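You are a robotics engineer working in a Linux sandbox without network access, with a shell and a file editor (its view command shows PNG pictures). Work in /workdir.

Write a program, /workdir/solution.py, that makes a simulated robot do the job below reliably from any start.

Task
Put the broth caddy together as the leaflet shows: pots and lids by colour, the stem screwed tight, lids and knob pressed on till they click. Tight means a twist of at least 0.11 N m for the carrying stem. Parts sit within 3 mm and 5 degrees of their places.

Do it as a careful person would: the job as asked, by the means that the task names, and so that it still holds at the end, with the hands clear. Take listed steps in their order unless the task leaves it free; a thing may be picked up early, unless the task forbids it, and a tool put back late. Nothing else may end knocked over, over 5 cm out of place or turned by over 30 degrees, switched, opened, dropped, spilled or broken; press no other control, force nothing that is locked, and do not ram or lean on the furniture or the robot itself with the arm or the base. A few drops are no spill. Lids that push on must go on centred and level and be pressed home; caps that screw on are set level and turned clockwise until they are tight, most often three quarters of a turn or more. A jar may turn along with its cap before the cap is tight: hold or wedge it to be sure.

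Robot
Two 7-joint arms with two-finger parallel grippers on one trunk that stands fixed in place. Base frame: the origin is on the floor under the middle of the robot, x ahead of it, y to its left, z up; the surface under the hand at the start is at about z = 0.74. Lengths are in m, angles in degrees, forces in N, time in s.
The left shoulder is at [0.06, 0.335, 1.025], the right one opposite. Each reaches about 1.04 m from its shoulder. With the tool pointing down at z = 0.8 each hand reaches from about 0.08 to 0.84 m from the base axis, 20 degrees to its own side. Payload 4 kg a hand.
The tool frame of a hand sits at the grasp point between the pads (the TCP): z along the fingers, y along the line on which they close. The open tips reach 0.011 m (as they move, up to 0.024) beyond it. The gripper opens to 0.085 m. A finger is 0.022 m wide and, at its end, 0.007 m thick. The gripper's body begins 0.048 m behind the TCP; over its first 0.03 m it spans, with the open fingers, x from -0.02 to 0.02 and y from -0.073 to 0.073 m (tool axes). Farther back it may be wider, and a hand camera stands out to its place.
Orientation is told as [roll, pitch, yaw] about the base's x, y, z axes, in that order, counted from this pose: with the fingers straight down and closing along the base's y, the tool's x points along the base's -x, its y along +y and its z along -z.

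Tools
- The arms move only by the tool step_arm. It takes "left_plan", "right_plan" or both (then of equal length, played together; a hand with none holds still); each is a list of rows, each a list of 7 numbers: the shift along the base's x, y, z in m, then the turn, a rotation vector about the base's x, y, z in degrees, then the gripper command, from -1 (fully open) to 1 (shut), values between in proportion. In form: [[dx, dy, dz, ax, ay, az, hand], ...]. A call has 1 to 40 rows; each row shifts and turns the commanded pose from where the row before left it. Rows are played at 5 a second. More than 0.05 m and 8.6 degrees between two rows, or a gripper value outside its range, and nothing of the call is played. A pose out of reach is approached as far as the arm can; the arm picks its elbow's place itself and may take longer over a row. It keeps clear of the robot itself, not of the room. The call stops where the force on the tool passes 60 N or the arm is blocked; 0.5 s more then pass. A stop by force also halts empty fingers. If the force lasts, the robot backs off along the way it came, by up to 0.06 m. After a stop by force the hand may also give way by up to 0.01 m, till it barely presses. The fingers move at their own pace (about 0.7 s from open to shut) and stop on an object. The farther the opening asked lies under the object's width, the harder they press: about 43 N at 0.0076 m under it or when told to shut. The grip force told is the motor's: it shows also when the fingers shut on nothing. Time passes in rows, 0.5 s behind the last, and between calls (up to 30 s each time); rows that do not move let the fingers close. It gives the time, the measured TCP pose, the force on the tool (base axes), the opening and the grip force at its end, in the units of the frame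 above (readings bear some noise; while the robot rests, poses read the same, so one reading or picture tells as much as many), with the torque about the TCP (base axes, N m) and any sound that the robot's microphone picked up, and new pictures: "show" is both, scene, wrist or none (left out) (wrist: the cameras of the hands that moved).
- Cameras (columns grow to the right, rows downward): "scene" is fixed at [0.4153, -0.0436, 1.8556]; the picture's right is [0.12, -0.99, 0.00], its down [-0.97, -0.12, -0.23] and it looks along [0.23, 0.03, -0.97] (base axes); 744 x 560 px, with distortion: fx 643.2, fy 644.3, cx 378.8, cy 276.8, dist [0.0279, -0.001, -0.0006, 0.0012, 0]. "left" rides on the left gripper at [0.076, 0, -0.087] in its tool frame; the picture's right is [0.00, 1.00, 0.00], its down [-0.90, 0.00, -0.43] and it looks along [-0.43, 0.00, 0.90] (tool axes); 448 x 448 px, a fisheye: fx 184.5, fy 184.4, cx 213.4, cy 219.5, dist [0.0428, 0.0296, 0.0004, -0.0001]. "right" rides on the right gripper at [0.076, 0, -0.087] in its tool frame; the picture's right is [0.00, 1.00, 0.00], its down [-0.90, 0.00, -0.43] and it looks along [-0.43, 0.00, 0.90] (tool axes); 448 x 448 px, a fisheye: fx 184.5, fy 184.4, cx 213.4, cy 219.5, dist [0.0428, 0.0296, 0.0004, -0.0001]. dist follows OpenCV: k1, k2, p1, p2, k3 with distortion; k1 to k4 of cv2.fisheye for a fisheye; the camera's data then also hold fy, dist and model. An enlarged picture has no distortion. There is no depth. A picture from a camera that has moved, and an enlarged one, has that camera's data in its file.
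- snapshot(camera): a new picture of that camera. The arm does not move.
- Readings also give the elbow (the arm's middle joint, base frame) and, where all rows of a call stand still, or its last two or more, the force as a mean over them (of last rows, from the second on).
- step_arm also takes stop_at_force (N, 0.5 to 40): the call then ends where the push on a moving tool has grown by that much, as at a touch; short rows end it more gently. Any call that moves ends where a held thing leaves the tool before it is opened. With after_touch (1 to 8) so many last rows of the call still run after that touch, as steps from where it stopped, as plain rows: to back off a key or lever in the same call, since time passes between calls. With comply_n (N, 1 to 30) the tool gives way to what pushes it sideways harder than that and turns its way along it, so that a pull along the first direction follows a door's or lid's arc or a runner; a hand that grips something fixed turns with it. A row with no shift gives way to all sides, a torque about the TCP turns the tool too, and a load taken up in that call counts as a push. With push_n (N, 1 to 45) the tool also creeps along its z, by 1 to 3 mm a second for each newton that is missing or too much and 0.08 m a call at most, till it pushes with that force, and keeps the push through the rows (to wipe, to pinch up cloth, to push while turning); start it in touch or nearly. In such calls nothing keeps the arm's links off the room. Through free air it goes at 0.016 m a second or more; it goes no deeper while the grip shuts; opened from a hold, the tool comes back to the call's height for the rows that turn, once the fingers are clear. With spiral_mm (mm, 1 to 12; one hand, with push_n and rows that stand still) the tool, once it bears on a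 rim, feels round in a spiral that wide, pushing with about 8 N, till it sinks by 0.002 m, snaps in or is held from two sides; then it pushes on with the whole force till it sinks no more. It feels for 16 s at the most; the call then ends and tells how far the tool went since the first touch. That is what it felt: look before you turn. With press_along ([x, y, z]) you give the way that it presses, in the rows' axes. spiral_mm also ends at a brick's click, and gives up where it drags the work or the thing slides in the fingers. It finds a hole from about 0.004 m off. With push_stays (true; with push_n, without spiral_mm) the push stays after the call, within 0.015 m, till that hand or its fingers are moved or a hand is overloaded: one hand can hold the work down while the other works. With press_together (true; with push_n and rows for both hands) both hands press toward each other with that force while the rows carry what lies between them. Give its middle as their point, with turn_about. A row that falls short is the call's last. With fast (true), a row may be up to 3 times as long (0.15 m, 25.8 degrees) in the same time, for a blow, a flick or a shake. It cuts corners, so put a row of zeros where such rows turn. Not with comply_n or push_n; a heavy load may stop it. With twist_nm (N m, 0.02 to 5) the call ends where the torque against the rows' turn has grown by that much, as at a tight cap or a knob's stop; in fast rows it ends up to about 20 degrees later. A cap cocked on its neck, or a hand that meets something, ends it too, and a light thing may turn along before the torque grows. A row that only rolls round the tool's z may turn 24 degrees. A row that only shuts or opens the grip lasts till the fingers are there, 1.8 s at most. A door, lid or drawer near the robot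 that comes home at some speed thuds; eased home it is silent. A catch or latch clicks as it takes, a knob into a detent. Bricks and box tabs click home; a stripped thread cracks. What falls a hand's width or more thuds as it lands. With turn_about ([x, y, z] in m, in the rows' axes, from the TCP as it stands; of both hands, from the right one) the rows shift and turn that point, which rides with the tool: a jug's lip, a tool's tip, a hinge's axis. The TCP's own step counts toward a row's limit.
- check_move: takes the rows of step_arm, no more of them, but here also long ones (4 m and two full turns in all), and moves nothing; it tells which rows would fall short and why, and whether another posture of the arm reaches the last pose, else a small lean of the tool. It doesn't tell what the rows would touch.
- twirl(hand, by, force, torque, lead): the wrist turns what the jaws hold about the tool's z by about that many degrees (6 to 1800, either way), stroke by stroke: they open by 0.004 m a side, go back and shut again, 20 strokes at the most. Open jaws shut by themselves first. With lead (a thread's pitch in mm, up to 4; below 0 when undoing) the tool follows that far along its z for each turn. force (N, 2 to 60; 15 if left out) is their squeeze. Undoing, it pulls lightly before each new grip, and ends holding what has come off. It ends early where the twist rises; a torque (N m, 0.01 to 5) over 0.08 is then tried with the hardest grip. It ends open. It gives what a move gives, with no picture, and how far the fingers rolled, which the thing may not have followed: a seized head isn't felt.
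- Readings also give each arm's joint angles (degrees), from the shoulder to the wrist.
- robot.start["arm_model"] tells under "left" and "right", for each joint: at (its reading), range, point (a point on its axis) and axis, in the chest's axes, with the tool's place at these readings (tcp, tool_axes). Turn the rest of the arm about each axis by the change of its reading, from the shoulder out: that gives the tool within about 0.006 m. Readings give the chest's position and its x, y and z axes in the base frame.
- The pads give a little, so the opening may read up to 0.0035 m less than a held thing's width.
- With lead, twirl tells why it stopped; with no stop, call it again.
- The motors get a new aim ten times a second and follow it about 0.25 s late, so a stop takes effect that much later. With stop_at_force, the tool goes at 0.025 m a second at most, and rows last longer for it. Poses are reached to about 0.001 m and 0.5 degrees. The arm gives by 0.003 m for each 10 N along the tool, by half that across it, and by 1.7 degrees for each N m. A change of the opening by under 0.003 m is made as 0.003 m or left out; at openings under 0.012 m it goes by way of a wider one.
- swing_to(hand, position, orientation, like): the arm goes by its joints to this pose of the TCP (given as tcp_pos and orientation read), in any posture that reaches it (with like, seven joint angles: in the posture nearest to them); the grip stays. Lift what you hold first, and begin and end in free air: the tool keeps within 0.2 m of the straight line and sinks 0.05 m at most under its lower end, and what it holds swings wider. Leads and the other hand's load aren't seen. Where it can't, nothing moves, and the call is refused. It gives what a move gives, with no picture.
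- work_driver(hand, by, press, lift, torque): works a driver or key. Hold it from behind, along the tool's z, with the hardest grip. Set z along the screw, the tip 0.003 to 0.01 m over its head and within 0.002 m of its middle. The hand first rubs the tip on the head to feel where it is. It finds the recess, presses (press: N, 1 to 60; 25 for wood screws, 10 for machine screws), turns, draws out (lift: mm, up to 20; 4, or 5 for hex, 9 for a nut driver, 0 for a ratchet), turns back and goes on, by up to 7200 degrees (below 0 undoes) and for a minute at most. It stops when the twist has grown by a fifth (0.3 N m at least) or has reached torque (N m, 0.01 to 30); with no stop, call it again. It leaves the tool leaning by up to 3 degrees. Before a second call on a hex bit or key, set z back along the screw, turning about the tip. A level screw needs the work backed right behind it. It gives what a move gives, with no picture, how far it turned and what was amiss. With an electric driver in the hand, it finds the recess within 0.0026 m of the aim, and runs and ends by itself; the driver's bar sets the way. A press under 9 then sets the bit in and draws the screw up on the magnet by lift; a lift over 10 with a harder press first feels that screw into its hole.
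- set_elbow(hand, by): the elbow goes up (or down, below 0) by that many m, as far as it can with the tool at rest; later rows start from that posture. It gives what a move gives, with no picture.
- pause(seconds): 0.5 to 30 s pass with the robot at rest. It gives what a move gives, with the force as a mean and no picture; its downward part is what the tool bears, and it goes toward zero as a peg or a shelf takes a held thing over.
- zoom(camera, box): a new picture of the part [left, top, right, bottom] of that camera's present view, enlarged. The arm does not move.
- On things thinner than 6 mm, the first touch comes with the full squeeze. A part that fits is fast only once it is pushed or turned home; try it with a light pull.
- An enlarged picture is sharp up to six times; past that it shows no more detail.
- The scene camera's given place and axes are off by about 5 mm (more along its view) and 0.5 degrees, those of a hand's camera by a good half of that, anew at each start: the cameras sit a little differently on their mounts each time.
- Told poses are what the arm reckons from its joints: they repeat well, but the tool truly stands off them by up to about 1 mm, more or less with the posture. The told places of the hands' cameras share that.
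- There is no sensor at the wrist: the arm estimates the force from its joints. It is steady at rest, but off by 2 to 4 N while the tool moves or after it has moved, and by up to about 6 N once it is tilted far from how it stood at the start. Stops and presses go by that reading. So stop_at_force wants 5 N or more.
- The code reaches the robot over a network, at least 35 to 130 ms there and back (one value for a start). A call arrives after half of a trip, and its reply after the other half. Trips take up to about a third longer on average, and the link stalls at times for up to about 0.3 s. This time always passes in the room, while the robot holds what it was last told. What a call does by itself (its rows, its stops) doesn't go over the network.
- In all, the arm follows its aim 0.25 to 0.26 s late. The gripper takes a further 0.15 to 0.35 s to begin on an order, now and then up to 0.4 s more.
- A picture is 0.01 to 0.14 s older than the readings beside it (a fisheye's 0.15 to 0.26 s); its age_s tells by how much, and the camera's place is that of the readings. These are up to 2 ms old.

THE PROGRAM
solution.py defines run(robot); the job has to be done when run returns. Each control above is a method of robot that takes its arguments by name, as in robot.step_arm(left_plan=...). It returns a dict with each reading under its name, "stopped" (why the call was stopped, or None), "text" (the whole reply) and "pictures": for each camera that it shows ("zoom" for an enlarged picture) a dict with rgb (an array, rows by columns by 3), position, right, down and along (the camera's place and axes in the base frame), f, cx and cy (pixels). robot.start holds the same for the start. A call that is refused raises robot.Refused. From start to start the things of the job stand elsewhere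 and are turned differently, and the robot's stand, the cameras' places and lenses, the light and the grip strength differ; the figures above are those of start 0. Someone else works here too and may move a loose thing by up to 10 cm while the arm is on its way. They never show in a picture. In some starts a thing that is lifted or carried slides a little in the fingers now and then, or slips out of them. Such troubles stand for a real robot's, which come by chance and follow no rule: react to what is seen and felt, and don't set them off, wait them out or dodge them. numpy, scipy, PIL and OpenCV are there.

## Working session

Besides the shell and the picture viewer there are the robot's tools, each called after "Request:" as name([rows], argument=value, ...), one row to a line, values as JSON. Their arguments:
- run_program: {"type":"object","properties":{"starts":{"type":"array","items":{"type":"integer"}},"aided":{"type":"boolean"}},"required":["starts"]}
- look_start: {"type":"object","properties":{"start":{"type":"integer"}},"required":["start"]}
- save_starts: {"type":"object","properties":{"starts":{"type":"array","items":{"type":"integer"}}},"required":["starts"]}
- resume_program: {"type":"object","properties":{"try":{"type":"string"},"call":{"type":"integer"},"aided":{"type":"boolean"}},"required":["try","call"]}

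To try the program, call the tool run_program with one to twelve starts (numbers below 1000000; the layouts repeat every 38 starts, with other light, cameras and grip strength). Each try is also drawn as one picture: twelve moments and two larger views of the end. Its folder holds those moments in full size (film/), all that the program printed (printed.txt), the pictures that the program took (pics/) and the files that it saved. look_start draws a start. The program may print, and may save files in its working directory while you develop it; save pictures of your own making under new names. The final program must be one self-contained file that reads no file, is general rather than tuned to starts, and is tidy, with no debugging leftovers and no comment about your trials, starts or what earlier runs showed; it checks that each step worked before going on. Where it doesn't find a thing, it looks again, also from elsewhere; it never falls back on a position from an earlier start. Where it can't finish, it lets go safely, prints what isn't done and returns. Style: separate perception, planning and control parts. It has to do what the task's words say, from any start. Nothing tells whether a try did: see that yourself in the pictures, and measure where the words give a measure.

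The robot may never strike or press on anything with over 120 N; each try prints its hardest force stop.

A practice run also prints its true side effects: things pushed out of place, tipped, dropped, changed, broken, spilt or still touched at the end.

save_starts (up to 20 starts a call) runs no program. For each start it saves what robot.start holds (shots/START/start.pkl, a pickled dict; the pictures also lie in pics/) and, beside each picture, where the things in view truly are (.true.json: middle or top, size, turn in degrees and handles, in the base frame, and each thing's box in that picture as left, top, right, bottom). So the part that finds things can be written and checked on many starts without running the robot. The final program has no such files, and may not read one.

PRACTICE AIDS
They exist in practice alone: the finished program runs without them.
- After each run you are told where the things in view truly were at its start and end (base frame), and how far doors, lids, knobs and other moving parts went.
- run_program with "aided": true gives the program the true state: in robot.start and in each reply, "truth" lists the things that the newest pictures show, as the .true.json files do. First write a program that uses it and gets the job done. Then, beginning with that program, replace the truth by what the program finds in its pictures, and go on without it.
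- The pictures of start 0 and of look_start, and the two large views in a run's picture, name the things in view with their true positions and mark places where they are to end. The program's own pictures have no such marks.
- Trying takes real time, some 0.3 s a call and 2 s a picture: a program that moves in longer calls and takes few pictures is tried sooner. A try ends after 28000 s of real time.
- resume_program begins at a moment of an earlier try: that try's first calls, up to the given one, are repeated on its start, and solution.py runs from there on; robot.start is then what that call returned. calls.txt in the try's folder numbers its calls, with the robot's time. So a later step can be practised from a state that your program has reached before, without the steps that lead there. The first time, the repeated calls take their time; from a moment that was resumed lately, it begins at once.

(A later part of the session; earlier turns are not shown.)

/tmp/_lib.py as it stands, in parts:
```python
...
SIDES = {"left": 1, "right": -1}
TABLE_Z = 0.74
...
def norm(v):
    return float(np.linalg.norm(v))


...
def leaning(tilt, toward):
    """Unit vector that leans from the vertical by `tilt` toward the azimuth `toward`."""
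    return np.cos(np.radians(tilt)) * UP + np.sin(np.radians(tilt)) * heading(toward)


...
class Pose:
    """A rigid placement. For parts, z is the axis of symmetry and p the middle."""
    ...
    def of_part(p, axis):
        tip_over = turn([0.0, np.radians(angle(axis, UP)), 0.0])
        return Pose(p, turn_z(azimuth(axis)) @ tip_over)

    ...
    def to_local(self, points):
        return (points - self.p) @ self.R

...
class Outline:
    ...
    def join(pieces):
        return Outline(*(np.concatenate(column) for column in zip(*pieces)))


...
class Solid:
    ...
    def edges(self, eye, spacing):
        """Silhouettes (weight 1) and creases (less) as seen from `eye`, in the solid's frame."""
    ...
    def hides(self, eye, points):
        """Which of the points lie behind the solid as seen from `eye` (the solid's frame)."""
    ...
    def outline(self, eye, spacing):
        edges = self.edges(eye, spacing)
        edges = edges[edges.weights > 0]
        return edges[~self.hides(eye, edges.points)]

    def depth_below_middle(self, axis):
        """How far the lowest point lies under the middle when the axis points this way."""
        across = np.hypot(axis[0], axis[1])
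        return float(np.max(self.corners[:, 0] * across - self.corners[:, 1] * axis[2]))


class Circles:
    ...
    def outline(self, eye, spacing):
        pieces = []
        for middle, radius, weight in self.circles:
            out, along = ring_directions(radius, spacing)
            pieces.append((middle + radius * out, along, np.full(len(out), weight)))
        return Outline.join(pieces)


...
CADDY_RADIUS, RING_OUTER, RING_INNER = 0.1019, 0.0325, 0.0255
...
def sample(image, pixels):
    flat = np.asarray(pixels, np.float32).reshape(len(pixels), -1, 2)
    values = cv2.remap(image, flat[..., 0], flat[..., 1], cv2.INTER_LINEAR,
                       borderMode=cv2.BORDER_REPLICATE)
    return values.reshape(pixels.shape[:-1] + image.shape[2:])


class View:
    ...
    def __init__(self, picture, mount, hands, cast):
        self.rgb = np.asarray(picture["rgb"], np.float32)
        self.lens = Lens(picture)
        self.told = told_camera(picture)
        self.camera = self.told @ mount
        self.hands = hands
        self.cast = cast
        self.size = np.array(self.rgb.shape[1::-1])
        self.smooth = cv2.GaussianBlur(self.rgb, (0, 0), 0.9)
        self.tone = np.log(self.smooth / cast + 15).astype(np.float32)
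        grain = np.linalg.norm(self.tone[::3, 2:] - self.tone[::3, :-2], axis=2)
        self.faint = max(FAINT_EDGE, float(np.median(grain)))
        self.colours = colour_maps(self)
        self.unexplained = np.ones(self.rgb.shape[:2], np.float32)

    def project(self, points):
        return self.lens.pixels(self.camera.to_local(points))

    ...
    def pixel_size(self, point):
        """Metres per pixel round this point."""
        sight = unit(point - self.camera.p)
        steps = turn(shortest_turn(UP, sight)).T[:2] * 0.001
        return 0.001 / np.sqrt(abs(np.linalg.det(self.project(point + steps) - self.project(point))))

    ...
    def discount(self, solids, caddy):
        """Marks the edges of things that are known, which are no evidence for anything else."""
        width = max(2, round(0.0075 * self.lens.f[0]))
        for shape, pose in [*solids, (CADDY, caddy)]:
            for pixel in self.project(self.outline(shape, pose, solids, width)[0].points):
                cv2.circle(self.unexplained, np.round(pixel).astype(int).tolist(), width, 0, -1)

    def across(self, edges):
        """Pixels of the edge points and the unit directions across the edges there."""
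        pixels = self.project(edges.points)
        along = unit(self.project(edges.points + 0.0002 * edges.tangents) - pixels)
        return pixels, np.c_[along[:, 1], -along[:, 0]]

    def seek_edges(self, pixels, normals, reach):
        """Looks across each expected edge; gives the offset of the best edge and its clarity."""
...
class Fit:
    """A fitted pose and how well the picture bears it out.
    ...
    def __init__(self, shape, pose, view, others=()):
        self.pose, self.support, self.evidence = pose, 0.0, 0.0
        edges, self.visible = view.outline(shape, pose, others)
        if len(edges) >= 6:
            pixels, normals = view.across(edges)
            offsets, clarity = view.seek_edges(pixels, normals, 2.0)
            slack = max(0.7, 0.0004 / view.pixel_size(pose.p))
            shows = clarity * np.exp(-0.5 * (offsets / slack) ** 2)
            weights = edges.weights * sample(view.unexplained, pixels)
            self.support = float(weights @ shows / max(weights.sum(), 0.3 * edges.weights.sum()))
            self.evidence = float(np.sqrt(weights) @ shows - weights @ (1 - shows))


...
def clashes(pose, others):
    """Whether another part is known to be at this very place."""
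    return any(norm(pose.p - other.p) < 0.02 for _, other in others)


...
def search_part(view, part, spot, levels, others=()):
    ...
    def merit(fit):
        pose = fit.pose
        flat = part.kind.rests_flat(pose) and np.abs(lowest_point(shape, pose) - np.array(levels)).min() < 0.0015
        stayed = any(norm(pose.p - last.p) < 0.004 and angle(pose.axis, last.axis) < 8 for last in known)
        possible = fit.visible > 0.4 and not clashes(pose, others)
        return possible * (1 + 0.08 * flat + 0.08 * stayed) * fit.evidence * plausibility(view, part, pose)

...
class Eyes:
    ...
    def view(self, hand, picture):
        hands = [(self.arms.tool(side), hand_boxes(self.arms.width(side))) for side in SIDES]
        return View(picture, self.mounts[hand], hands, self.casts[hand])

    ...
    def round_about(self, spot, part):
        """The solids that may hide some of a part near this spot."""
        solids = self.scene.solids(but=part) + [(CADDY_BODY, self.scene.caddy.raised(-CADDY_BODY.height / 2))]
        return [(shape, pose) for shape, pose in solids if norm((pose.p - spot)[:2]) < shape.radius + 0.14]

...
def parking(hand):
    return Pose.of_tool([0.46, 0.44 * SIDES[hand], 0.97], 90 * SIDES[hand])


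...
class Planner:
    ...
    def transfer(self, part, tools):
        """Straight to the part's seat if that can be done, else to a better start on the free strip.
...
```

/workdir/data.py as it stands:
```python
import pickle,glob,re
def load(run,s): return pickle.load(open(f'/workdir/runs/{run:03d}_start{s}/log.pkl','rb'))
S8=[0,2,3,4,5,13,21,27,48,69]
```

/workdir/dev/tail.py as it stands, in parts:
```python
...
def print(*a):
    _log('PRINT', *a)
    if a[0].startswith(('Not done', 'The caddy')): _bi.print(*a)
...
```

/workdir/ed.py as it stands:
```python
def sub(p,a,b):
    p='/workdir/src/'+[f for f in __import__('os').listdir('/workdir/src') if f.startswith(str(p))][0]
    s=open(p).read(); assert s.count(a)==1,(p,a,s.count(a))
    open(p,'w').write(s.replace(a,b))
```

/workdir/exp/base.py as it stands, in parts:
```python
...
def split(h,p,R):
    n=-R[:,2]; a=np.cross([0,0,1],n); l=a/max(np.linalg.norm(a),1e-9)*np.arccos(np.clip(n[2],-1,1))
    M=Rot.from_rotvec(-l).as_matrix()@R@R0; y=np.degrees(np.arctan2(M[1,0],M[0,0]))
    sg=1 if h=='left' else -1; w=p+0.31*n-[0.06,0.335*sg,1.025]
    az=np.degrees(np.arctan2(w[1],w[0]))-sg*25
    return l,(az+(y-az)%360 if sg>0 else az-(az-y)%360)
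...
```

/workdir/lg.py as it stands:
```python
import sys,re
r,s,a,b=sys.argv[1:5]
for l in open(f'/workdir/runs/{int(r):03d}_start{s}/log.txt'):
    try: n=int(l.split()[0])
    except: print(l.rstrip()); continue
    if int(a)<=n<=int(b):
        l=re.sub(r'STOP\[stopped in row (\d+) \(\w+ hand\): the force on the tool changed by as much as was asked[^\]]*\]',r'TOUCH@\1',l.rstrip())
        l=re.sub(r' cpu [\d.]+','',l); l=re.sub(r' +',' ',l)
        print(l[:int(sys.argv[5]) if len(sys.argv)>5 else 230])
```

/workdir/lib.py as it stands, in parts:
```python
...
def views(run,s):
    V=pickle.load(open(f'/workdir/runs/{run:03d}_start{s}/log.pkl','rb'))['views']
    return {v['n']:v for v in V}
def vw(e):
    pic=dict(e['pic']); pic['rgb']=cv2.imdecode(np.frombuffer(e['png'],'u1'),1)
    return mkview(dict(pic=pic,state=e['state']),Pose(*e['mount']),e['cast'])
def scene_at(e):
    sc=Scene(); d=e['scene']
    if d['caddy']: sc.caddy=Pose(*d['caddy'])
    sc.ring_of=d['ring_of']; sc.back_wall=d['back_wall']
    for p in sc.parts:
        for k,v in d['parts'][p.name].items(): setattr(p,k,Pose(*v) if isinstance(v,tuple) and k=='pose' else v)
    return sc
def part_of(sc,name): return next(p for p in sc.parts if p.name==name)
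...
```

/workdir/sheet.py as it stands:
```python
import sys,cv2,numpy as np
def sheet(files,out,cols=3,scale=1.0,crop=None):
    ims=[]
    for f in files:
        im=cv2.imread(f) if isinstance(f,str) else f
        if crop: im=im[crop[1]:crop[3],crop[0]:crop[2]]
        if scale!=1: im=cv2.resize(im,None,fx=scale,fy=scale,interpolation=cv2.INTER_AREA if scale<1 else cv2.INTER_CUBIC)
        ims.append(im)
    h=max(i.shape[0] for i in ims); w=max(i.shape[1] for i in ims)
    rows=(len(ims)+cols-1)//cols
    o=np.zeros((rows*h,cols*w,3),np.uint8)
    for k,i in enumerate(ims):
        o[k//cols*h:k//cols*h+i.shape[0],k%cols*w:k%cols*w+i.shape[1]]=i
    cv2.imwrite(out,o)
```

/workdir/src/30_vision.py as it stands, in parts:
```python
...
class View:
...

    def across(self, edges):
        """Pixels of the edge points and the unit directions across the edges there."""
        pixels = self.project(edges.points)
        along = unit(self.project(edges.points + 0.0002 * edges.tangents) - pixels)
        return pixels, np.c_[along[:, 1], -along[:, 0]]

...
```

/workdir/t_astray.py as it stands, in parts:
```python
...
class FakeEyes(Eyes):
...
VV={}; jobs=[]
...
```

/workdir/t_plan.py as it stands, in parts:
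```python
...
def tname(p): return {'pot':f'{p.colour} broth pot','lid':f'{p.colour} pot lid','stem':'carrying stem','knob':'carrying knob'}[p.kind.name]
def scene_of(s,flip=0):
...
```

View /tmp/a.png

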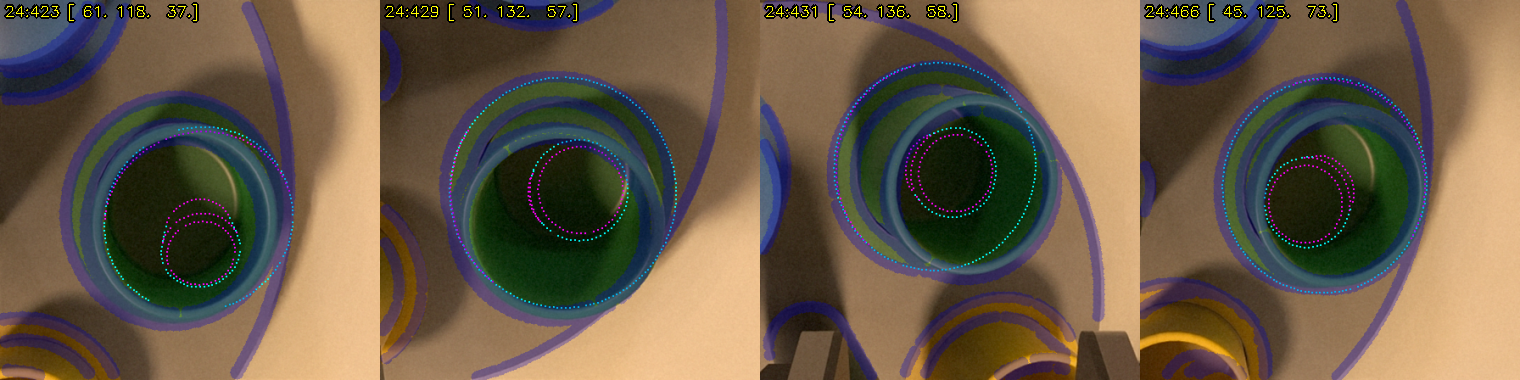

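```bash
cd /workdir && python - <<'E'
from ed import sub
sub(30,'''        self.unexplained = np.ones(self.rgb.shape[:2], np.float32)
''','''        self.unexplained = np.ones(self.rgb.shape[:2], np.float32)
        self.known_edges = np.zeros((0, 4))  # x, y, z and how well the edge shows there
''')
sub(30,'''            for pixel in self.project(self.outline(shape, pose, solids, width)[0].points):
                cv2.circle(self.unexplained, np.round(pixel).astype(int).tolist(), width, 0, -1)

''','''            edges, _ = self.outline(shape, pose, solids, width)
            if len(edges):
                self.known_edges = np.r_[self.known_edges, np.c_[edges.points, self.showing(edges, 0.001)]]
            for pixel in self.project(edges.points):
                cv2.circle(self.unexplained, np.round(pixel).astype(int).tolist(), width, 0, -1)

    def looks_through(self, solid, pose):
        """Whether known edges show where a solid at this pose would hide them."""
        hidden = solid.hides(pose.to_local(self.camera.p), pose.to_local(self.known_edges[:, :3]))
        return hidden.sum() > 10 and self.known_edges[hidden, 3].mean() > 0.65

    def showing(self, edges, slack):
        """For each edge point, how clearly the picture has an edge within about this distance."""
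        offsets, clarity = self.seek_edges(*self.across(edges), 2.0)
        pixels = max(0.7, slack / self.pixel_size(edges.points.mean(axis=0)))
        return clarity * np.exp(-0.5 * (offsets / pixels) ** 2)

''')
sub(30,'''            pixels, normals = view.across(edges)
            offsets, clarity = view.seek_edges(pixels, normals, 2.0)
            slack = max(0.7, 0.0004 / view.pixel_size(pose.p))
            shows = clarity * np.exp(-0.5 * (offsets / slack) ** 2)
            weights = edges.weights * sample(view.unexplained, pixels)
''','''            shows = view.showing(edges, 0.0004)
            weights = edges.weights * sample(view.unexplained, view.project(edges.points))
''')
sub(35,'''        possible = fit.visible > 0.4 and not clashes(pose, others)
''','''        possible = fit.visible > 0.4 and not clashes(pose, others) and not view.looks_through(shape, pose)
''')
E
cat > t_thru.py <<'E'
from lib import *
import lib,re,collections
from t_plan import tname
from t_astray import jobs,VV,FakeEyes
for r,s,n,name,old in jobs:
    if old is None: continue
    e=VV[r,s][n]; sc=scene_at(e); p=part_of(sc,name); t=e['truth'].get(tname(p)); v=vw(e)
    l=next(l for l in open(f'/workdir/runs/{int(r):03d}_start{s}/log.txt') if l.split()[0]==str(n) and 'track_part' in l)
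    m=re.search(r'tilt ([\d.]+)@(-?\d+)',l); pose=Pose.of_part(old,leaning(float(m[1]),float(m[2])))
    v.discount(FakeEyes(sc,e).round_about(old,p),sc.caddy)
    h=p.shape.hides(pose.to_local(v.camera.p),pose.to_local(v.known_edges[:,:3]))
    if h.sum()>3: print(norm(old-t['centre'])<.008,s,n,name,h.sum(),'%.2f'%v.known_edges[h,3].mean(),'all %.2f'%v.known_edges[:,3].mean(),'sup %.2f'%Fit(p.shape,pose,v,FakeEyes(sc,e).round_about(old,p)).support)
E
python t_thru.py 013 | sort | awk '{printf "%s | ", $0; if (NR%2==0) print ""}'
```

```text
False 20 415 blue lid 186 0.76 all 0.85 sup 0.56 | False 20 417 blue lid 174 0.86 all 0.89 sup 0.57 | 
False 20 420 blue lid 52 0.26 all 0.82 sup 0.40 | False 20 426 blue lid 166 0.45 all 0.43 sup 0.52 | 
False 20 428 blue lid 149 0.56 all 0.50 sup 0.48 | False 20 431 blue lid 20 0.07 all 0.73 sup 0.44 | 
False 20 434 blue lid 190 0.57 all 0.59 sup 0.50 | False 20 451 green lid 166 0.92 all 0.84 sup 0.02 | 
False 20 453 green lid 181 0.92 all 0.85 sup 0.05 | False 20 458 green lid 151 0.74 all 0.63 sup 0.26 | 
False 20 465 green lid 143 0.85 all 0.83 sup 0.48 | False 20 467 green lid 140 0.88 all 0.83 sup 0.40 | 
False 20 594 green lid 137 0.80 all 0.82 sup 0.56 | False 22 918 knob 11 0.13 all 0.47 sup 0.20 | 
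False 22 922 knob 34 0.78 all 0.71 sup 0.60 | False 22 927 knob 9 0.08 all 0.32 sup 0.16 | 
False 22 929 knob 8 0.27 all 0.45 sup 0.16 | False 22 937 knob 18 0.97 all 0.47 sup 0.30 | 
False 22 944 knob 6 0.98 all 0.47 sup 0.69 | False 23 747 green lid 200 0.49 all 0.43 sup 0.03 | 
False 23 749 green lid 216 0.50 all 0.43 sup 0.04 | False 24 363 white lid 170 0.98 all 0.94 sup 0.02 | 
False 24 365 white lid 155 0.97 all 0.91 sup 0.00 | False 24 372 white lid 128 0.86 all 0.90 sup 0.54 | 
False 24 374 white lid 125 0.86 all 0.88 sup 0.59 | False 24 423 green lid 181 0.58 all 0.48 sup 0.14 | 
False 24 425 green lid 197 0.59 all 0.49 sup 0.12 | False 24 429 green lid 198 0.53 all 0.41 sup 0.69 | 
False 24 431 green lid 162 0.57 all 0.40 sup 0.65 | False 24 438 green lid 173 0.67 all 0.48 sup 0.40 | 
False 24 454 yellow lid 174 0.54 all 0.60 sup 0.48 | False 24 456 green lid 158 0.73 all 0.59 sup 0.53 | 
False 24 457 yellow lid 174 0.62 all 0.65 sup 0.45 | False 24 459 yellow lid 128 0.55 all 0.55 sup 0.38 | 
False 24 464 yellow lid 112 0.55 all 0.56 sup 0.38 | False 24 466 green lid 171 0.58 all 0.54 sup 0.62 | 
False 24 467 yellow lid 110 0.59 all 0.64 sup 0.32 | False 24 510 green lid 124 0.64 all 0.59 sup 0.68 | 
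False 24 560 yellow lid 12 0.72 all 0.47 sup 0.15 | True 20 176 blue pot 22 0.21 all 0.69 sup 0.88 | 
True 20 311 yellow pot 43 0.43 all 0.49 sup 0.98 | True 20 315 yellow pot 126 0.34 all 0.72 sup 0.94 | 
True 20 359 red pot 188 0.53 all 0.72 sup 0.90 | True 20 361 red pot 171 0.58 all 0.78 sup 0.89 | 
True 20 364 red pot 226 0.35 all 0.49 sup 0.92 | True 20 78 stem 67 0.52 all 0.45 sup 0.89 | 
True 20 80 stem 70 0.53 all 0.43 sup 0.90 | True 20 83 stem 70 0.26 all 0.87 sup 0.87 | 
True 22 361 green pot 34 0.44 all 0.61 sup 0.89 | True 22 415 yellow pot 59 0.46 all 0.58 sup 0.95 | 
True 22 417 yellow pot 59 0.48 all 0.56 sup 0.95 | True 22 660 white lid 217 0.02 all 0.65 sup 0.95 | 
True 22 662 white lid 223 0.02 all 0.63 sup 0.94 | True 22 664 white lid 188 0.13 all 0.65 sup 0.91 | 
True 22 745 green lid 167 0.23 all 0.39 sup 0.97 | True 22 747 green lid 150 0.22 all 0.39 sup 0.98 | 
True 22 750 green lid 191 0.31 all 0.70 sup 0.96 | True 22 80 stem 38 0.35 all 0.53 sup 0.75 | 
True 22 82 stem 43 0.37 all 0.57 sup 0.79 | True 22 85 stem 57 0.23 all 0.91 sup 0.77 | 
True 22 93 stem 49 0.47 all 0.90 sup 0.91 | True 22 95 stem 51 0.37 all 0.89 sup 0.93 | 
True 22 98 stem 44 0.26 all 0.92 sup 0.91 | True 23 365 yellow pot 136 0.46 all 0.79 sup 0.86 | 
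True 23 367 yellow pot 160 0.45 all 0.79 sup 0.86 | True 23 370 yellow pot 189 0.40 all 0.58 sup 0.82 | 
True 23 410 red pot 124 0.44 all 0.78 sup 0.87 | True 23 412 red pot 145 0.42 all 0.77 sup 0.90 | 
True 23 415 red pot 149 0.31 all 0.41 sup 0.93 | True 23 418 red pot 224 0.32 all 0.63 sup 0.92 | 
True 23 421 red pot 159 0.31 all 0.40 sup 0.91 | True 23 424 red pot 227 0.33 all 0.56 sup 0.93 | 
True 23 427 red pot 150 0.37 all 0.32 sup 0.91 | True 23 430 red pot 217 0.36 all 0.70 sup 0.90 | 
True 23 755 green lid 58 0.56 all 0.61 sup 0.89 | True 23 757 green lid 59 0.52 all 0.57 sup 0.85 | 
True 23 759 green lid 51 0.38 all 0.54 sup 0.83 | True 23 77 stem 49 0.41 all 0.47 sup 0.85 | 
True 23 79 stem 46 0.41 all 0.49 sup 0.86 | True 23 82 stem 50 0.38 all 0.86 sup 0.85 | 
True 23 84 stem 65 0.28 all 0.73 sup 0.86 | True 23 884 red lid 213 0.53 all 0.78 sup 0.94 | 
True 23 886 red lid 185 0.54 all 0.77 sup 0.95 | True 23 889 red lid 163 0.50 all 0.43 sup 0.83 | 
True 24 148 white pot 74 0.07 all 0.39 sup 0.87 | True 24 150 white pot 80 0.11 all 0.38 sup 0.86 | 
True 24 153 white pot 109 0.13 all 0.49 sup 0.81 | True 24 247 green pot 145 0.56 all 0.49 sup 0.91 | 
True 24 252 green pot 198 0.60 all 0.76 sup 0.93 | True 24 285 yellow pot 31 0.37 all 0.60 sup 0.91 | 
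True 24 319 red pot 21 0.25 all 0.38 sup 0.94 | 
```

```bash
cd /workdir && python - <<'E'
from ed import sub
sub(30,'''        self.known_edges = np.zeros((0, 4))  # x, y, z and how well the edge shows there
''','')
s=open('src/30_vision.py').read()
a=s.index('            edges, _ = self.outline(shape, pose, solids, width)'); b=s.index('    def across(self, edges):')
s=s[:a]+'''            for pixel in self.project(self.outline(shape, pose, solids, width)[0].points):
                cv2.circle(self.unexplained, np.round(pixel).astype(int).tolist(), width, 0, -1)

'''+s[b:]
open('src/30_vision.py','w').write(s)
sub(30,'''            shows = view.showing(edges, 0.0004)
            weights = edges.weights * sample(view.unexplained, view.project(edges.points))
            self.support = float(weights @ shows / max(weights.sum(), 0.3 * edges.weights.sum()))
''','''            pixels, normals = view.across(edges)
            offsets, clarity = view.seek_edges(pixels, normals, 2.0)
            slack = max(0.7, 0.0004 / view.pixel_size(pose.p))
            shows = clarity * np.exp(-0.5 * (offsets / slack) ** 2)
            weights = edges.weights * sample(view.unexplained, pixels)
            self.support = float(weights @ shows / (0.9 * weights.sum() + 0.1 * edges.weights.sum()))
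''')
sub(35,''' and not view.looks_through(shape, pose)''','')
E
(time timeout 1500 python t_astray.py 013) > /tmp/astray.txt 2>&1 &
python lg.py 13 23 186 330 170 | grep -v "\.step_" | grep -i "white pot" | grep -v "find_parts\|find_again\|> approach" | head -30; python lg.py 13 22 914 980 200 | grep -v "find_parts\|find_again\|> approach" | head -50
```

```text
 186 595.1 DROP white pot 5 of 12 tilted
 187 599.4 PRINT white pot: it slipped out of the fingers
 187 599.4 ==== advance white pot
 190 601.5 < track_part white pot None TRUE [0.18, 0.223, 0.755] sup 0.28 vis 1.00
 191 601.5 < track_part white pot None TRUE [0.18, 0.223, 0.755] sup 0.44 vis 0.92
 192 601.5 < track_part white pot None TRUE [0.18, 0.223, 0.755] sup 0.51 vis 0.85
 195 621.4 < track_part white pot None TRUE [0.18, 0.223, 0.755] sup 0.36 vis 0.74
 196 621.4 < track_part white pot None TRUE [0.18, 0.223, 0.755] sup 0.48 vis 0.95
 197 621.4 < track_part white pot None TRUE [0.18, 0.223, 0.755] sup 0.47 vis 1.00
 200 640.9 < track_part white pot None TRUE [0.18, 0.223, 0.755] sup 0.44 vis 0.92
 201 640.9 < track_part white pot None TRUE [0.18, 0.223, 0.755] sup 0.38 vis 0.74
 202 640.9 < track_part white pot None TRUE [0.18, 0.223, 0.755] sup 0.48 vis 0.70
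 205 661.8 < track_part white pot None TRUE [0.18, 0.223, 0.755] sup 0.36 vis 1.00
 206 661.8 < track_part white pot None TRUE [0.18, 0.223, 0.755] sup 0.52 vis 0.88
 210 677.4 < track_part white pot None TRUE [0.18, 0.223, 0.755] sup 0.35 vis 0.73
 211 677.4 < track_part white pot None TRUE [0.18, 0.223, 0.755] sup 0.31 vis 1.00
 212 677.4 < track_part white pot None TRUE [0.18, 0.223, 0.755] sup 0.53 vis 0.95
 215 699.3 < track_part white pot None TRUE [0.18, 0.223, 0.755] sup 0.39 vis 0.74
 216 699.3 < track_part white pot None TRUE [0.18, 0.223, 0.755] sup 0.40 vis 0.74
 217 699.3 < track_part white pot None TRUE [0.18, 0.223, 0.755] sup 0.32 vis 0.53
 226 743.8 < track_part white pot None TRUE [0.18, 0.223, 0.755] sup 0.46 vis 0.96
 227 743.8 < track_part white pot None TRUE [0.18, 0.223, 0.755] sup 0.54 vis 0.94
 228 743.8 < track_part white pot None TRUE [0.18, 0.223, 0.755] sup 0.27 vis 1.00
 231 764.6 < track_part white pot None TRUE [0.18, 0.223, 0.755] sup 0.28 vis 0.94
 232 764.6 < track_part white pot None TRUE [0.18, 0.223, 0.755] sup 0.37 vis 0.62
 235 779.5 < track_part white pot None TRUE [0.18, 0.223, 0.755] sup 0.50 vis 0.71
 235 779.5 PRINT white pot: it is not to be seen
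 235 779.5 ==== advance white pot
 239 793.1 < track_part white pot None TRUE [0.18, 0.223, 0.755] sup 0.29 vis 1.00
 240 793.1 < track_part white pot None TRUE [0.18, 0.223, 0.755] sup 0.48 vis 0.94
 914 2425.0 .step_ R 2r -> [ 0.7716 -0.3639 0.8176] [0.1, 7.5, -120.0] F[0.5, -1.9, 2.4] w0.038
 914 2425.0 > put_in []
 914 2425.0 DROP knob 12 of 17 tilted
 915 2431.2 .step_ R 23r -> [ 0.6086 -0.0559 0.9346] [-23.8, 3.9, -147.8] F[1.9, -0.7, -0.1] w0.0
 915 2431.2 ! put_in it slipped out of the fingers
 915 2431.2 PRINT knob: it slipped out of the fingers
 915 2431.2 ==== advance knob
 916 2434.0 .step_ R 11r -> [ 0.6494 -0.1326 0.96 ] [-0.1, 0.3, -90.0] F[1.1, 0.4, 0.2] w0.0
 918 2434.0 < track_part knob [ 0.5728 -0.037 0.8224] tilt 12.1@167 ERR [-38.2 46. 40.4] truetilt 51 yaw 47.0 sup 0.84 vis 1.00
 920 2434.0 < track_part knob [ 0.5724 -0.0369 0.8217] tilt 11.5@164 ERR [-38.6 46.1 39.7] truetilt 51 yaw 47.0 sup 0.82 vis 1.00
 920 2434.0 < transfer knob right held [0. 0. 0.0169] slant 0 pick [ 0.5692 -0.0359 0.8383] lean 12 yaw -56 place [0.37 0.08 0.7689] lean 0 yaw -110 goal 0 cost 0.7
 921 2468.9 .step_ R 8r -> [ 0.556 -0.0318 0.906 ] [7.8, -8.9, -57.1] F[1.6, -3.2, 2.0] w0.0544
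 922 2468.9 < track_part knob [ 0.5797 -0.0346 0.8444] tilt 86.8@59 ERR [-31.3 48.4 62.4] truetilt 51 yaw 47.0 sup 0.68 vis 1.00
 922 2468.9 < transfer knob right held [-0.0037 0. 0.0215] slant 68 pick [ 0.5782 -0.0212 0.8615] lean 32 yaw -128 place [0.377 0.0702 0.777 ] lean 25 yaw 108 goal 90 cost 16.6
 923 2478.1 .step_ R 15r -> [0.566 0.0136 0.9214] [27.4, -16.7, -131.5] F[1.6, -0.4, 0.5] w0.0544
 924 2478.1 < track_part knob None TRUE [0.611, -0.083, 0.782] sup 0.45 vis 1.00
 924 2478.1 ! approach it is no longer where it was
 924 2478.1 PRINT knob: it is no longer where it was
 924 2478.1 ==== advance knob
 925 2484.8 .step_ R 10r -> [ 0.58 -0.0346 0.9605] [0.1, -0.5, -90.0] F[0.3, -1.4, -1.0] w0.0544
 927 2484.8 < track_part knob [ 0.5552 -0.0144 0.8247] tilt 21.9@25 ERR [-55.8 68.6 42.7] truetilt 51 yaw 47.0 sup 0.88 vis 1.00
 929 2484.8 < track_part knob [ 0.555 -0.0145 0.8241] tilt 22.9@21 ERR [-56. 68.5 42.1] truetilt 51 yaw 47.0 sup 0.88 vis 1.00
 929 2484.8 < transfer knob right held [-0.0005 0. 0.0169] slant 8 pick [ 0.5596 -0.0124 0.8402] lean 16 yaw -169 place [0.3715 0.0792 0.7688] lean 8 yaw -30 goal 0 cost 1.6
 930 2520.0 .step_ R 14r -> [ 0.5758 -0.0037 0.9072] [4.3, -14.7, -169.5] F[1.4, -1.2, 1.3] w0.0544
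 931 2520.0 < track_part knob [ 0.57 -0.0219 0.8046] tilt 75.9@22 ERR [-41. 61.1 22.6] truetilt 51 yaw 47.0 sup 0.79 vis 1.00
 931 2520.0 < transfer knob left held [-0.0035 0. 0.0219] slant 60 pick [ 0.5764 -0.0118 0.8234] lean 27 yaw -167 place [0.385 0.0886 0.766 ] lean 60 yaw 30 goal 0 cost 19.4
 932 2529.5 .step_ R 15r -> [ 0.4596 -0.4397 0.9704] [-0.1, 0.1, -90.0] F[1.7, -0.5, 1.4] w0.0544
 933 2533.4 .step_ L 17r -> [0.5861 0.0181 0.8857] [23.6, -13.6, -169.5] F[0.7, 0.2, 2.2] w0.054
 934 2533.4 < track_part knob [ 0.5582 -0.0196 0.7835] tilt 89.8@46 ERR [-52.8 63.4 1.5] truetilt 51 yaw 47.0 sup 0.66 vis 1.00
 934 2533.4 < transfer knob right held [-0.0039 0. 0.021 ] slant 75 pick [ 0.5597 -0.0085 0.8016] lean 25 yaw -136 place [0.3763 0.0725 0.7779] lean 18 yaw 109 goal 90 cost 19.5
 935 2544.2 .step_ L 19r -> [0.4607 0.4409 0.9702] [0.1, -0.1, 90.0] F[0.5, -1.4, 0.0] w0.054
 936 2548.3 .step_ R 17r -> [0.5548 0.0211 0.8646] [20.7, -14.1, -138.6] F[2.5, -0.1, 0.9] w0.0544
 937 2548.3 < track_part knob [ 0.5588 -0.0076 0.7951] tilt 99.2@67 ERR [-52.2 75.4 13.1] truetilt 51 yaw 47.0 sup 0.74 vis 1.00
 937 2548.3 < transfer knob right held [-0.004 0. 0.0199] slant 90 pick [0.5523 0.0025 0.8115] lean 31 yaw -111 place [0.3746 0.0774 0.7785] lean 10 yaw 110 goal 90 cost 23.4
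 937 2548.3 > pick_up []
 938 2558.8 .step_ R 12r -> [0.5299 0.0206 0.8586] [29.9, -9.2, -113.2] F[2.4, -1.1, -0.1] w0.0544
 939 2561.8 .step_ R 7r {'stop_at_force': 9} -> [0.5526 0.0019 0.8114] [29.9, -9.2, -112.8] F[0.0, -2.3, 1.3] w0.0544
 940 2563.3 .step_ R 1r -> [0.5525 0.002 0.8114] [29.9, -9.2, -112.8] F[0.2, -2.1, 1.4] w0.0
 940 2563.3 > let_go ['right']
 941 2564.7 .step_ R 1r -> [0.5525 0.002 0.8114] [29.9, -9.2, -112.8] F[0.0, -2.2, 1.2] w0.042
 942 2565.8 .step_ R 1r -> [0.5525 0.002 0.8114] [29.9, -9.2, -112.8] F[-0.1, -2.1, 1.3] w0.05
 943 2567.0 .step_ R 3r -> [0.5243 0.0246 0.8713] [29.9, -9.2, -112.8] F[1.1, -1.7, 2.1] w0.05
 943 2567.0 ! pick_up the fingers did not close on it as planned
 943 2567.0 PRINT knob: the fingers did not close on it as planned
 943 2567.0 ==== advance knob
 943 2567.0 < transfer knob right held [-0.004 0. 0.0199] slant 90 pick [0.5523 0.0025 0.8115] lean 31 yaw -111 place [0.3746 0.0774 0.7785] lean 10 yaw 110 goal 90 cost 23.1
 944 2567.0 < track_part knob [ 0.5463 -0.0138 0.7842] tilt 98.9@101 ERR [-64.7 69.2 2.2] truetilt 51 yaw 47.0 sup 0.75 vis 1.00
 944 2567.0 < transfer knob right held [-0.0035 0. 0.0219] slant 60 pick [0.5406 0.0018 0.799 ] lean 40 yaw -80 place [0.3811 0.0668 0.766 ] lean 60 yaw -50 goal 0 cost 15.9
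 945 2577.0 .step_ R 12r -> [0.5236 0.0428 0.852 ] [10.6, -38.7, -84.3] F[2.5, 0.2, 1.0] w0.054
 946 2577.0 < track_part knob [0.5391 0.0039 0.7863] tilt 132.8@106 ERR [-71.9 86.9 4.3] truetilt 51 yaw 47.0 sup 0.70 vis 1.00
```

```bash
cd /workdir && ls runs | tr '\n' ' '; cat > slips.py <<'E'
"""slips.py RUNGLOB: natural slips and where the part landed"""
from lib import *
from t_plan import tname
import re
for d in sorted(glob.glob(f'/workdir/runs/{sys.argv[1]}_start*')):
    try: L=open(d+'/log.txt').read().splitlines()
    except OSError: continue
    r=int(d.split('/')[-1][:3]); s=int(d.split('start')[1]); V=None
    for i,l in enumerate(L):
        m=re.search(r'PRINT ([a-z ]+): it slipped',l)
        if not m or any(' DROP ' in x for x in L[i-5:i]): continue
        V=V or views(r,s); n=int(l.split()[0]); step=[x for x in L[:i] if '.step_' in x or '.twir' in x][-2:]
        where=L[i-1].split()[3]
        before=V[max(k for k in V if k<n)]; e=next((V[k] for k in sorted(V) if k>n),None); sc=scene_at(e); name=tname(part_of(sc,m[1])); t=e['truth'].get(name); t0=before['truth'].get(name)
        print(r,s,n,m[1],where,'from',t0 and t0['centre'],'hand to',re.search(r'(\d+r).*-> (\[[^\]]*\])',step[-1]).groups(),'landed',t and (t['centre'],t['tilt']))
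E
python slips.py '0*'
```

```text
003_start4 004_start32 005_start32 006_start32 007_start32 007_start70 008_start0 008_start13 008_start2 008_start21 008_start27 008_start3 008_start4 008_start48 008_start5 008_start69 009_start32 010_start2 010_start21 010_start32 011_start0 011_start1 011_start13 011_start16 011_start27 011_start28 011_start3 011_start31 012_start10 012_start11 012_start12 012_start14 012_start15 012_start17 012_start18 012_start19 012_start6 012_start7 012_start8 012_start9 013_start20 013_start22 013_start23 013_start24 10 21 52 stem put_down from [0.705, 0.14, 0.761] hand to ('18r', '[0.708  0.1459 0.8204]') landed ([0.691, 0.141, 0.761], 90)
10 32 202 red pot put_in from [0.61, 0.152, 0.777] hand to ('15r', '[0.6092 0.1538 0.9329]') landed ([0.671, 0.143, 0.773], 90)
11 13 60 stem put_down from [0.34, -0.068, 0.753] hand to ('24r', '[ 0.3595 -0.0125  0.8816]') landed ([0.287, -0.063, 0.753], 90)
12 14 212 white lid put_in from [0.479, -0.316, 0.76] hand to ('15r', '[ 0.5179 -0.1132  0.9213]') landed ([0.488, -0.17, 0.752], 0)
12 14 316 red lid put_in from [0.499, -0.446, 0.76] hand to ('16r', '[ 0.5178 -0.2704  0.9208]') landed ([0.519, -0.315, 0.76], 0)
12 18 48 stem pick_up from [0.696, 0.1, 0.76] hand to ('2r', '[0.681  0.1154 0.8198]') landed ([0.634, 0.051, 0.757], 84)
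12 9 132 blue pot put_in from [0.652, 0.315, 0.773] hand to ('17r', '[0.6526 0.1042 0.9356]') landed ([0.682, 0.251, 0.773], 90)
12 9 197 red pot put_in from [0.666, 0.088, 0.777] hand to ('20r', '[0.6316 0.0039 0.9342]') landed ([0.526, 0.045, 0.773], 91)
12 9 385 knob put_in from [0.768, -0.48, 0.76] hand to ('18r', '[ 0.6997 -0.2868  0.9092]') landed ([0.724, -0.349, 0.76], 0)
13 22 89 stem pick_up from [0.56, -0.042, 0.777] hand to ('2r', '[ 0.5771 -0.0639  0.8377]') landed ([0.559, -0.042, 0.776], 61)
13 23 92 stem put_down from [0.368, 0.081, 0.843] hand to ('8r', '[0.3861 0.0659 0.8339]') landed ([0.328, 0.115, 0.753], 90)
13 23 844 yellow lid put_down from [0.37, -0.241, 0.755] hand to ('6r', '[ 0.3757 -0.2487  0.9563]') landed ([0.419, -0.35, 0.752], 0)
13 24 44 stem put_down from [0.757, 0.045, 0.76] hand to ('16r', '[ 0.3907 -0.0724  0.8654]') landed ([0.34, -0.023, 0.753], 90)
```

```bash
cd /workdir && cat > t_cover.py <<'E'
"""t_cover.py kind: which resting poses over the table can't be planned"""
from lib import *
from t_plan import scene_of
from multiprocessing import Pool
kind=sys.argv[1]; tilts=[int(a) for a in sys.argv[2].split(',')]
def one(a):
    tilt,x,y=a
    sc=scene_of(20); pl=Planner(sc)
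    for p in sc.parts: p.pose=None
    part={'knob':sc.knob,'stem':sc.stem,'pot':sc.pots['red'],'lid':sc.lids['red']}[kind]
    for step in sc.steps:
        if part in step: break
        for p in step: p.on_caddy=True
    if norm(np.array([x,y])-sc.caddy.p[:2])<CADDY_RADIUS+part.shape.radius: return 'c'
    n=0; azs=(0,) if tilt in(0,180) else (0,90,180,270)
    for az in azs:
        axis=leaning(tilt,az); part.pose=Pose.of_part([x,y,TABLE_Z+part.shape.depth_below_middle(axis)],axis)
        try: pl.transfer(part,{h:parking(h) for h in SIDES})
        except Setback: n+=1
    return '.' if n==0 else str(n)
xs=(.24,.30,.40,.55,.70,.76,.80,.84,.88); ys=(0.,-.15,-.3,-.45,-.6)
for tilt in tilts:
    t0=time.time(); res=Pool(2).map(one,[(tilt,x,y) for y in ys for x in xs],1)
    print(kind,tilt,'%.0fs'%(time.time()-t0),'  '.join(''.join(res[i*len(xs):(i+1)*len(xs)]) for i in range(len(ys))),flush=True)
E
sleep 560; cat /tmp/astray.txt
```

```text
238
true 117 found 117 false 121 cpu 4.13109243697479
(13, 20, 171, 'blue pot', True, 98, 2, (2.1, -14, 0.94), 2.4)
(13, 20, 173, 'blue pot', True, 98, 2, (2.1, -14, 0.93), 2.4)
(13, 20, 176, 'blue pot', True, 98, 2, (2.1, -16, 0.9), 2.5)
(13, 20, 246, 'green pot', True, 90, 2, (2.7, 0, 0.74), 2.2)
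(13, 20, 248, 'green pot', True, 90, 2, (2.4, 0, 0.73), 2.3)
(13, 22, 80, 'stem', True, 73, 1, (1.5, 17, 0.81), 3.8)
(13, 22, 98, 'stem', True, 61, 5, (5.4, -1, 0.88), 3.8)
(13, 22, 165, 'white pot', False, 97, None, (250.5, 32, 0.72), 1.6)
(13, 22, 454, 'red pot', True, 82, 3, (2.8, 16, 0.84), 2.3)
(13, 22, 460, 'red pot', True, 82, 3, (3.3, 16, 0.82), 2.3)
(13, 22, 466, 'red pot', True, 82, 3, (3.2, 16, 0.81), 2.1)
(13, 22, 918, 'knob', False, 51, 72, (69.7, -37, 0.74), 5.1)
(13, 22, 934, 'knob', False, 51, 83, (78.1, 39, 0.76), 5.4)
(13, 22, 937, 'knob', False, 51, 93, (88.7, 43, 0.66), 5.8)
(13, 22, 944, 'knob', False, 51, 95, (85.7, 39, 0.66), 5.5)
(13, 24, 64, 'stem', True, 90, 2, (5.0, 0, 0.86), 2.7)

real	8m20.453s
user	16m21.938s
sys	0m5.215s
```

```bash
cd /workdir && python t_one.py "13:22:knob:918,934,937" "13:22:white pot:165"; (python t_cover.py knob 0,51,90,180; python t_cover.py lid 0,139,180; python t_cover.py pot 0,90,180; python t_cover.py stem 0,90) > /tmp/cover.txt 2>&1 &
```

```text
918 (array([ 0.5711, -0.0365,  0.8153]), 14.272910680239638) [0.611, -0.083, 0.782] 51
934 (array([ 0.5504, -0.0376,  0.7629]), 90.00086003546043) [0.611, -0.083, 0.782] 51
937 (array([ 0.5461, -0.0236,  0.7708]), 93.70209716109004) [0.611, -0.083, 0.782] 51
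165 (array([ 0.8716, -0.0776,  0.7816]), 129.37162379426755) [0.664, 0.062, 0.768] 97
```

View /tmp/a.png

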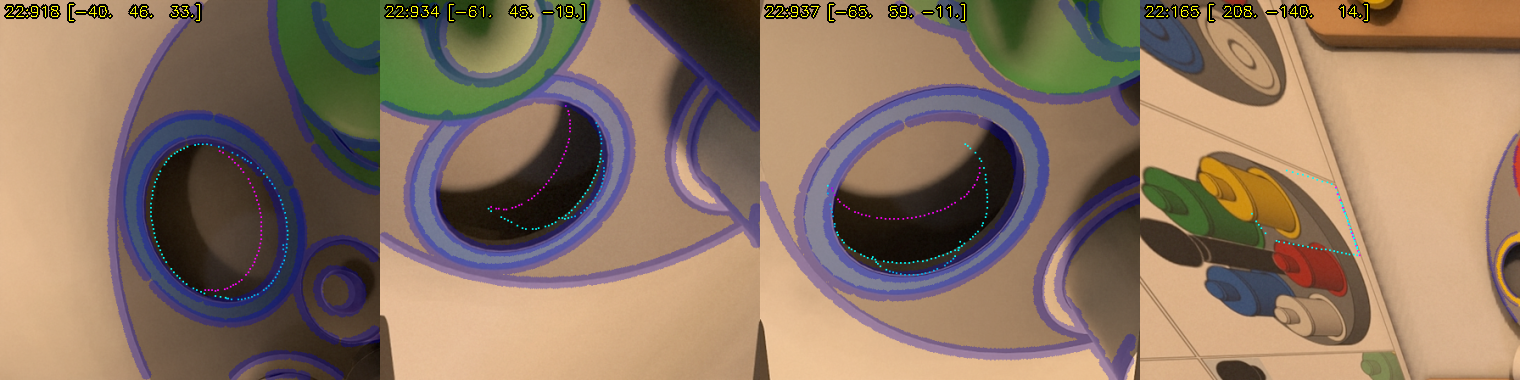

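```bash
cd /workdir && python lg.py 13 22 449 500 170 | grep "track_part red\|transfer\|PRINT\|measure_load"; python lg.py 13 20 169 200 170 | grep "track_part blue\|transfer\|PRINT\|measure_load"; python t_one.py "13:22:red pot:451,454,457,460,463,466" "13:20:blue pot:171,176"
```

```text
 451 1254.6 < track_part red pot [0.8277 0.0467 0.7702] tilt 81.0@64 ERR [-1.3 -1.3 2.2] truetilt 82 yaw -29.0 sup 0.84 vis 1.00
 452 1254.6 < transfer red pot left held [0.0188 0. 0.0126] slant 82 pick [0.8326 0.065 0.7827] lean 20 yaw 62 place [ 0.3786 -0.0615 0.7748] lean 12 yaw 71 goal 90 cost 
 454 1262.0 < track_part red pot [0.8282 0.0467 0.7703] tilt 97.5@-116 ERR [-0.8 -1.3 2.3] truetilt 82 yaw -29.0 sup 0.84 vis 1.00
 454 1262.0 < transfer red pot right held [0.0116 0. 0.0252] slant 38 pick [0.8161 0.0218 0.7729] lean 60 yaw -116 place [ 0.3731 -0.0746 0.7961] lean 38 yaw -120 goal 0 
 457 1273.3 < track_part red pot [0.8302 0.0472 0.7685] tilt 84.7@64 ERR [ 1.2 -0.8 0.5] truetilt 82 yaw -29.0 sup 0.92 vis 1.00
 457 1273.3 < transfer red pot left held [0.001 0. 0.0163] slant 82 pick [0.826 0.0512 0.7838] lean 20 yaw 61 place [ 0.3737 -0.078 0.7807] lean 12 yaw 71 goal 90 cost 14
 460 1285.2 < track_part red pot [0.8286 0.0471 0.7711] tilt 97.6@-116 ERR [-0.4 -0.9 3.1] truetilt 82 yaw -29.0 sup 0.82 vis 1.00
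 460 1285.2 < transfer red pot right held [0.0006 0. 0.011 ] slant 38 pick [0.8251 0.0379 0.776 ] lean 61 yaw -120 place [ 0.3731 -0.0746 0.7781] lean 38 yaw -120 goal 0 
 463 1296.8 < track_part red pot [0.8302 0.0465 0.7677] tilt 84.6@64 ERR [ 1.2 -1.5 -0.3] truetilt 82 yaw -29.0 sup 0.89 vis 1.00
 463 1296.8 < transfer red pot left held [0.001 0. 0.0163] slant 82 pick [0.826 0.0504 0.7829] lean 20 yaw 62 place [ 0.3737 -0.078 0.7807] lean 12 yaw 71 goal 90 cost 15
 466 1308.7 < track_part red pot [0.8284 0.0473 0.771 ] tilt 97.6@-116 ERR [-0.6 -0.7 3. ] truetilt 82 yaw -29.0 sup 0.81 vis 1.00
 466 1308.7 PRINT red pot: it doesn't keep its place
 466 1308.7 < transfer red pot right held [0.0006 0. 0.011 ] slant 38 pick [0.8246 0.0382 0.776 ] lean 60 yaw -118 place [ 0.3731 -0.0746 0.7781] lean 38 yaw -120 goal 0 
 469 1320.4 < track_part red pot [0.8299 0.0476 0.7686] tilt 84.0@64 ERR [ 0.9 -0.4 0.6] truetilt 82 yaw -29.0 sup 0.90 vis 1.00
 469 1320.4 < transfer red pot left held [0.0188 0. 0.0186] slant 82 pick [0.8335 0.0674 0.7858] lean 20 yaw 62 place [ 0.3798 -0.0611 0.7807] lean 12 yaw 71 goal 90 cost
 472 1332.3 < track_part red pot [0.8291 0.0464 0.7684] tilt 84.1@64 ERR [ 0.1 -1.6 0.4] truetilt 82 yaw -29.0 sup 0.84 vis 1.00
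 472 1332.3 < transfer red pot left held [0.0188 0. 0.0186] slant 82 pick [0.8328 0.0662 0.7856] lean 20 yaw 61 place [ 0.3798 -0.0611 0.7807] lean 12 yaw 71 goal 90 cost
 478 1348.2 < measure_load held [ 0.0178 -0.0001 0.0183] [-0.9901 0.0125 -0.1399] -> [ 0.371 -0.0788 0.8263] tilt 89.3@71 ERR [ 0. 0.2 -0.7] truetilt 88 yaw -20.0 sup 0.8
 483 1355.4 < track_part red pot [ 0.3719 -0.0828 0.7656] tilt 89.8@69 ERR [-0.1 -0.8 0.6] truetilt 90 yaw -21.0 sup 0.94 vis 1.00
 483 1355.4 < transfer red pot right held [-0.0134 0. 0.0186] slant 45 pick [ 0.3797 -0.0616 0.7693] lean 45 yaw -112 place [0.3728 0.0777 0.7917] lean 45 yaw -40 goal 0 
 486 1365.1 < track_part red pot [ 0.3728 -0.0833 0.7653] tilt 90.0@69 ERR [ 0.8 -1.3 0.3] truetilt 90 yaw -21.0 sup 0.92 vis 1.00
 486 1365.1 < transfer red pot right held [-0.0134 0. 0.0186] slant 45 pick [ 0.381 -0.0622 0.7689] lean 45 yaw -110 place [0.3728 0.0777 0.7917] lean 45 yaw -40 goal 0 c
 492 1378.5 < measure_load held [-0.0136 -0.0006 0.018 ] [ 0.7028 0.0139 -0.7113] -> [0.3689 0.0783 0.8283] tilt 1.0@36 ERR [ 0.9 -0.7 0.3] truetilt 1 yaw 54.0 sup 0.90 v
 497 1385.5 < track_part red pot [0.3698 0.0798 0.7694] tilt 0.0@167 ERR [-0.2 -0.2 0.4] truetilt 0 yaw 54.0 sup 0.92 vis 1.00
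 497 1385.5 < transfer red pot right held [0. 0. 0.0242] slant 0 pick [0.3698 0.0798 0.7936] lean 0 yaw -50 place [ 0.6459 -0.1123 0.7972] lean 0 yaw 125 goal None cost 2
 499 1389.7 < track_part red pot [0.3708 0.079 0.7686] tilt 0.2@-83 ERR [ 0.8 -1. -0.4] truetilt 0 yaw 54.0 sup 0.91 vis 1.00
 499 1389.7 < transfer red pot right held [0. 0. 0.0242] slant 0 pick [0.3709 0.0789 0.7928] lean 0 yaw -50 place [ 0.6459 -0.1123 0.7972] lean 0 yaw 125 goal None cost 1
 171 479.7 < track_part blue pot [0.6568 0.0493 0.7693] tilt 84.0@114 ERR [-1.2 -1.7 0.3] truetilt 98 yaw -154.0 sup 0.94 vis 1.00
 173 479.7 < track_part blue pot [0.6569 0.0492 0.769 ] tilt 84.3@114 ERR [-1.1 -1.8 0. ] truetilt 98 yaw -154.0 sup 0.94 vis 1.00
 174 479.7 < transfer blue pot left held [0.0165 0. 0.0257] slant 60 pick [0.6489 0.0736 0.7854] lean 26 yaw 117 place [0.3832 0.0848 0.7961] lean 60 yaw -160 goal 0 cost
 176 489.6 < track_part blue pot [0.6565 0.05 0.7701] tilt 81.8@115 ERR [-1.5 -1. 1.1] truetilt 98 yaw -154.0 sup 0.90 vis 1.00
 176 489.6 < transfer blue pot left held [0.0151 0. 0.0217] slant 52 pick [0.6478 0.0722 0.7815] lean 31 yaw 119 place [0.3686 0.0721 0.7942] lean 52 yaw 80 goal 0 cost 9
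 182 505.1 < measure_load held [0.0153 0.0003 0.0235] [-0.8022 0.0027 -0.5971] -> [ 0.3696 -0.0804 0.8271] tilt 1.1@-112 ERR [-1.4 -0.4 -0.9] truetilt 179 yaw -43.0 sup 0
 187 512.1 < track_part blue pot [ 0.3711 -0.0791 0.7691] tilt 0.0@-7 ERR [-0.9 0.9 0.1] truetilt 180 yaw -43.0 sup 0.74 vis 1.00
 187 512.1 < transfer blue pot right held [0.0025 0. 0.024 ] slant 8 pick [ 0.3712 -0.0784 0.7932] lean 8 yaw -100 place [ 0.6079 -0.0039 0.7971] lean 8 yaw -143 goal Non
 190 522.0 < track_part blue pot [ 0.371 -0.0815 0.77 ] tilt 178.3@-100 ERR [-1. -1.5 1. ] truetilt 180 yaw -43.0 sup 0.80 vis 1.00
 190 522.0 < transfer blue pot right held [0.0009 0. 0.0097] slant 120 pick [ 0.3775 -0.0875 0.7742] lean 59 yaw -44 place [0.3686 0.0038 0.7737] lean 30 yaw -70 goal 90 
 192 527.5 < track_part blue pot [ 0.3718 -0.082 0.7703] tilt 178.3@133 ERR [-0.2 -2. 1.3] truetilt 180 yaw -43.0 sup 0.80 vis 1.00
 192 527.5 < transfer blue pot right held [0.0009 0. 0.0097] slant 120 pick [ 0.3789 -0.0874 0.7742] lean 62 yaw -36 place [0.3686 0.0038 0.7737] lean 30 yaw -70 goal 90 
 198 540.1 < measure_load held [-0.0006 -0.001 0.0117] [-0.8689 -0.0034 0.495 ] -> [ 0.3696 -0.0028 0.8237] tilt 89.7@-70 ERR [-0.4 -0.8 0.7] truetilt 88 yaw -175.0 sup 0
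451 (array([0.8277, 0.0467, 0.7702]), 80.99685374286489) [0.829, 0.048, 0.768] 82
454 (array([0.8282, 0.0467, 0.7703]), 97.5209150793807) [0.829, 0.048, 0.768] 82
457 (array([0.8302, 0.0472, 0.7685]), 84.66371843131031) [0.829, 0.048, 0.768] 82
460 (array([0.8286, 0.0471, 0.7711]), 97.5890537809752) [0.829, 0.048, 0.768] 82
463 (array([0.8302, 0.0465, 0.7677]), 84.5797538959563) [0.829, 0.048, 0.768] 82
466 (array([0.8284, 0.0473, 0.771 ]), 97.59846025860918) [0.829, 0.048, 0.768] 82
171 (array([0.6568, 0.0493, 0.7693]), 83.99621358444018) [0.658, 0.051, 0.769] 98
176 (array([0.6565, 0.05  , 0.7701]), 81.75107833918027) [0.658, 0.051, 0.769] 98
```

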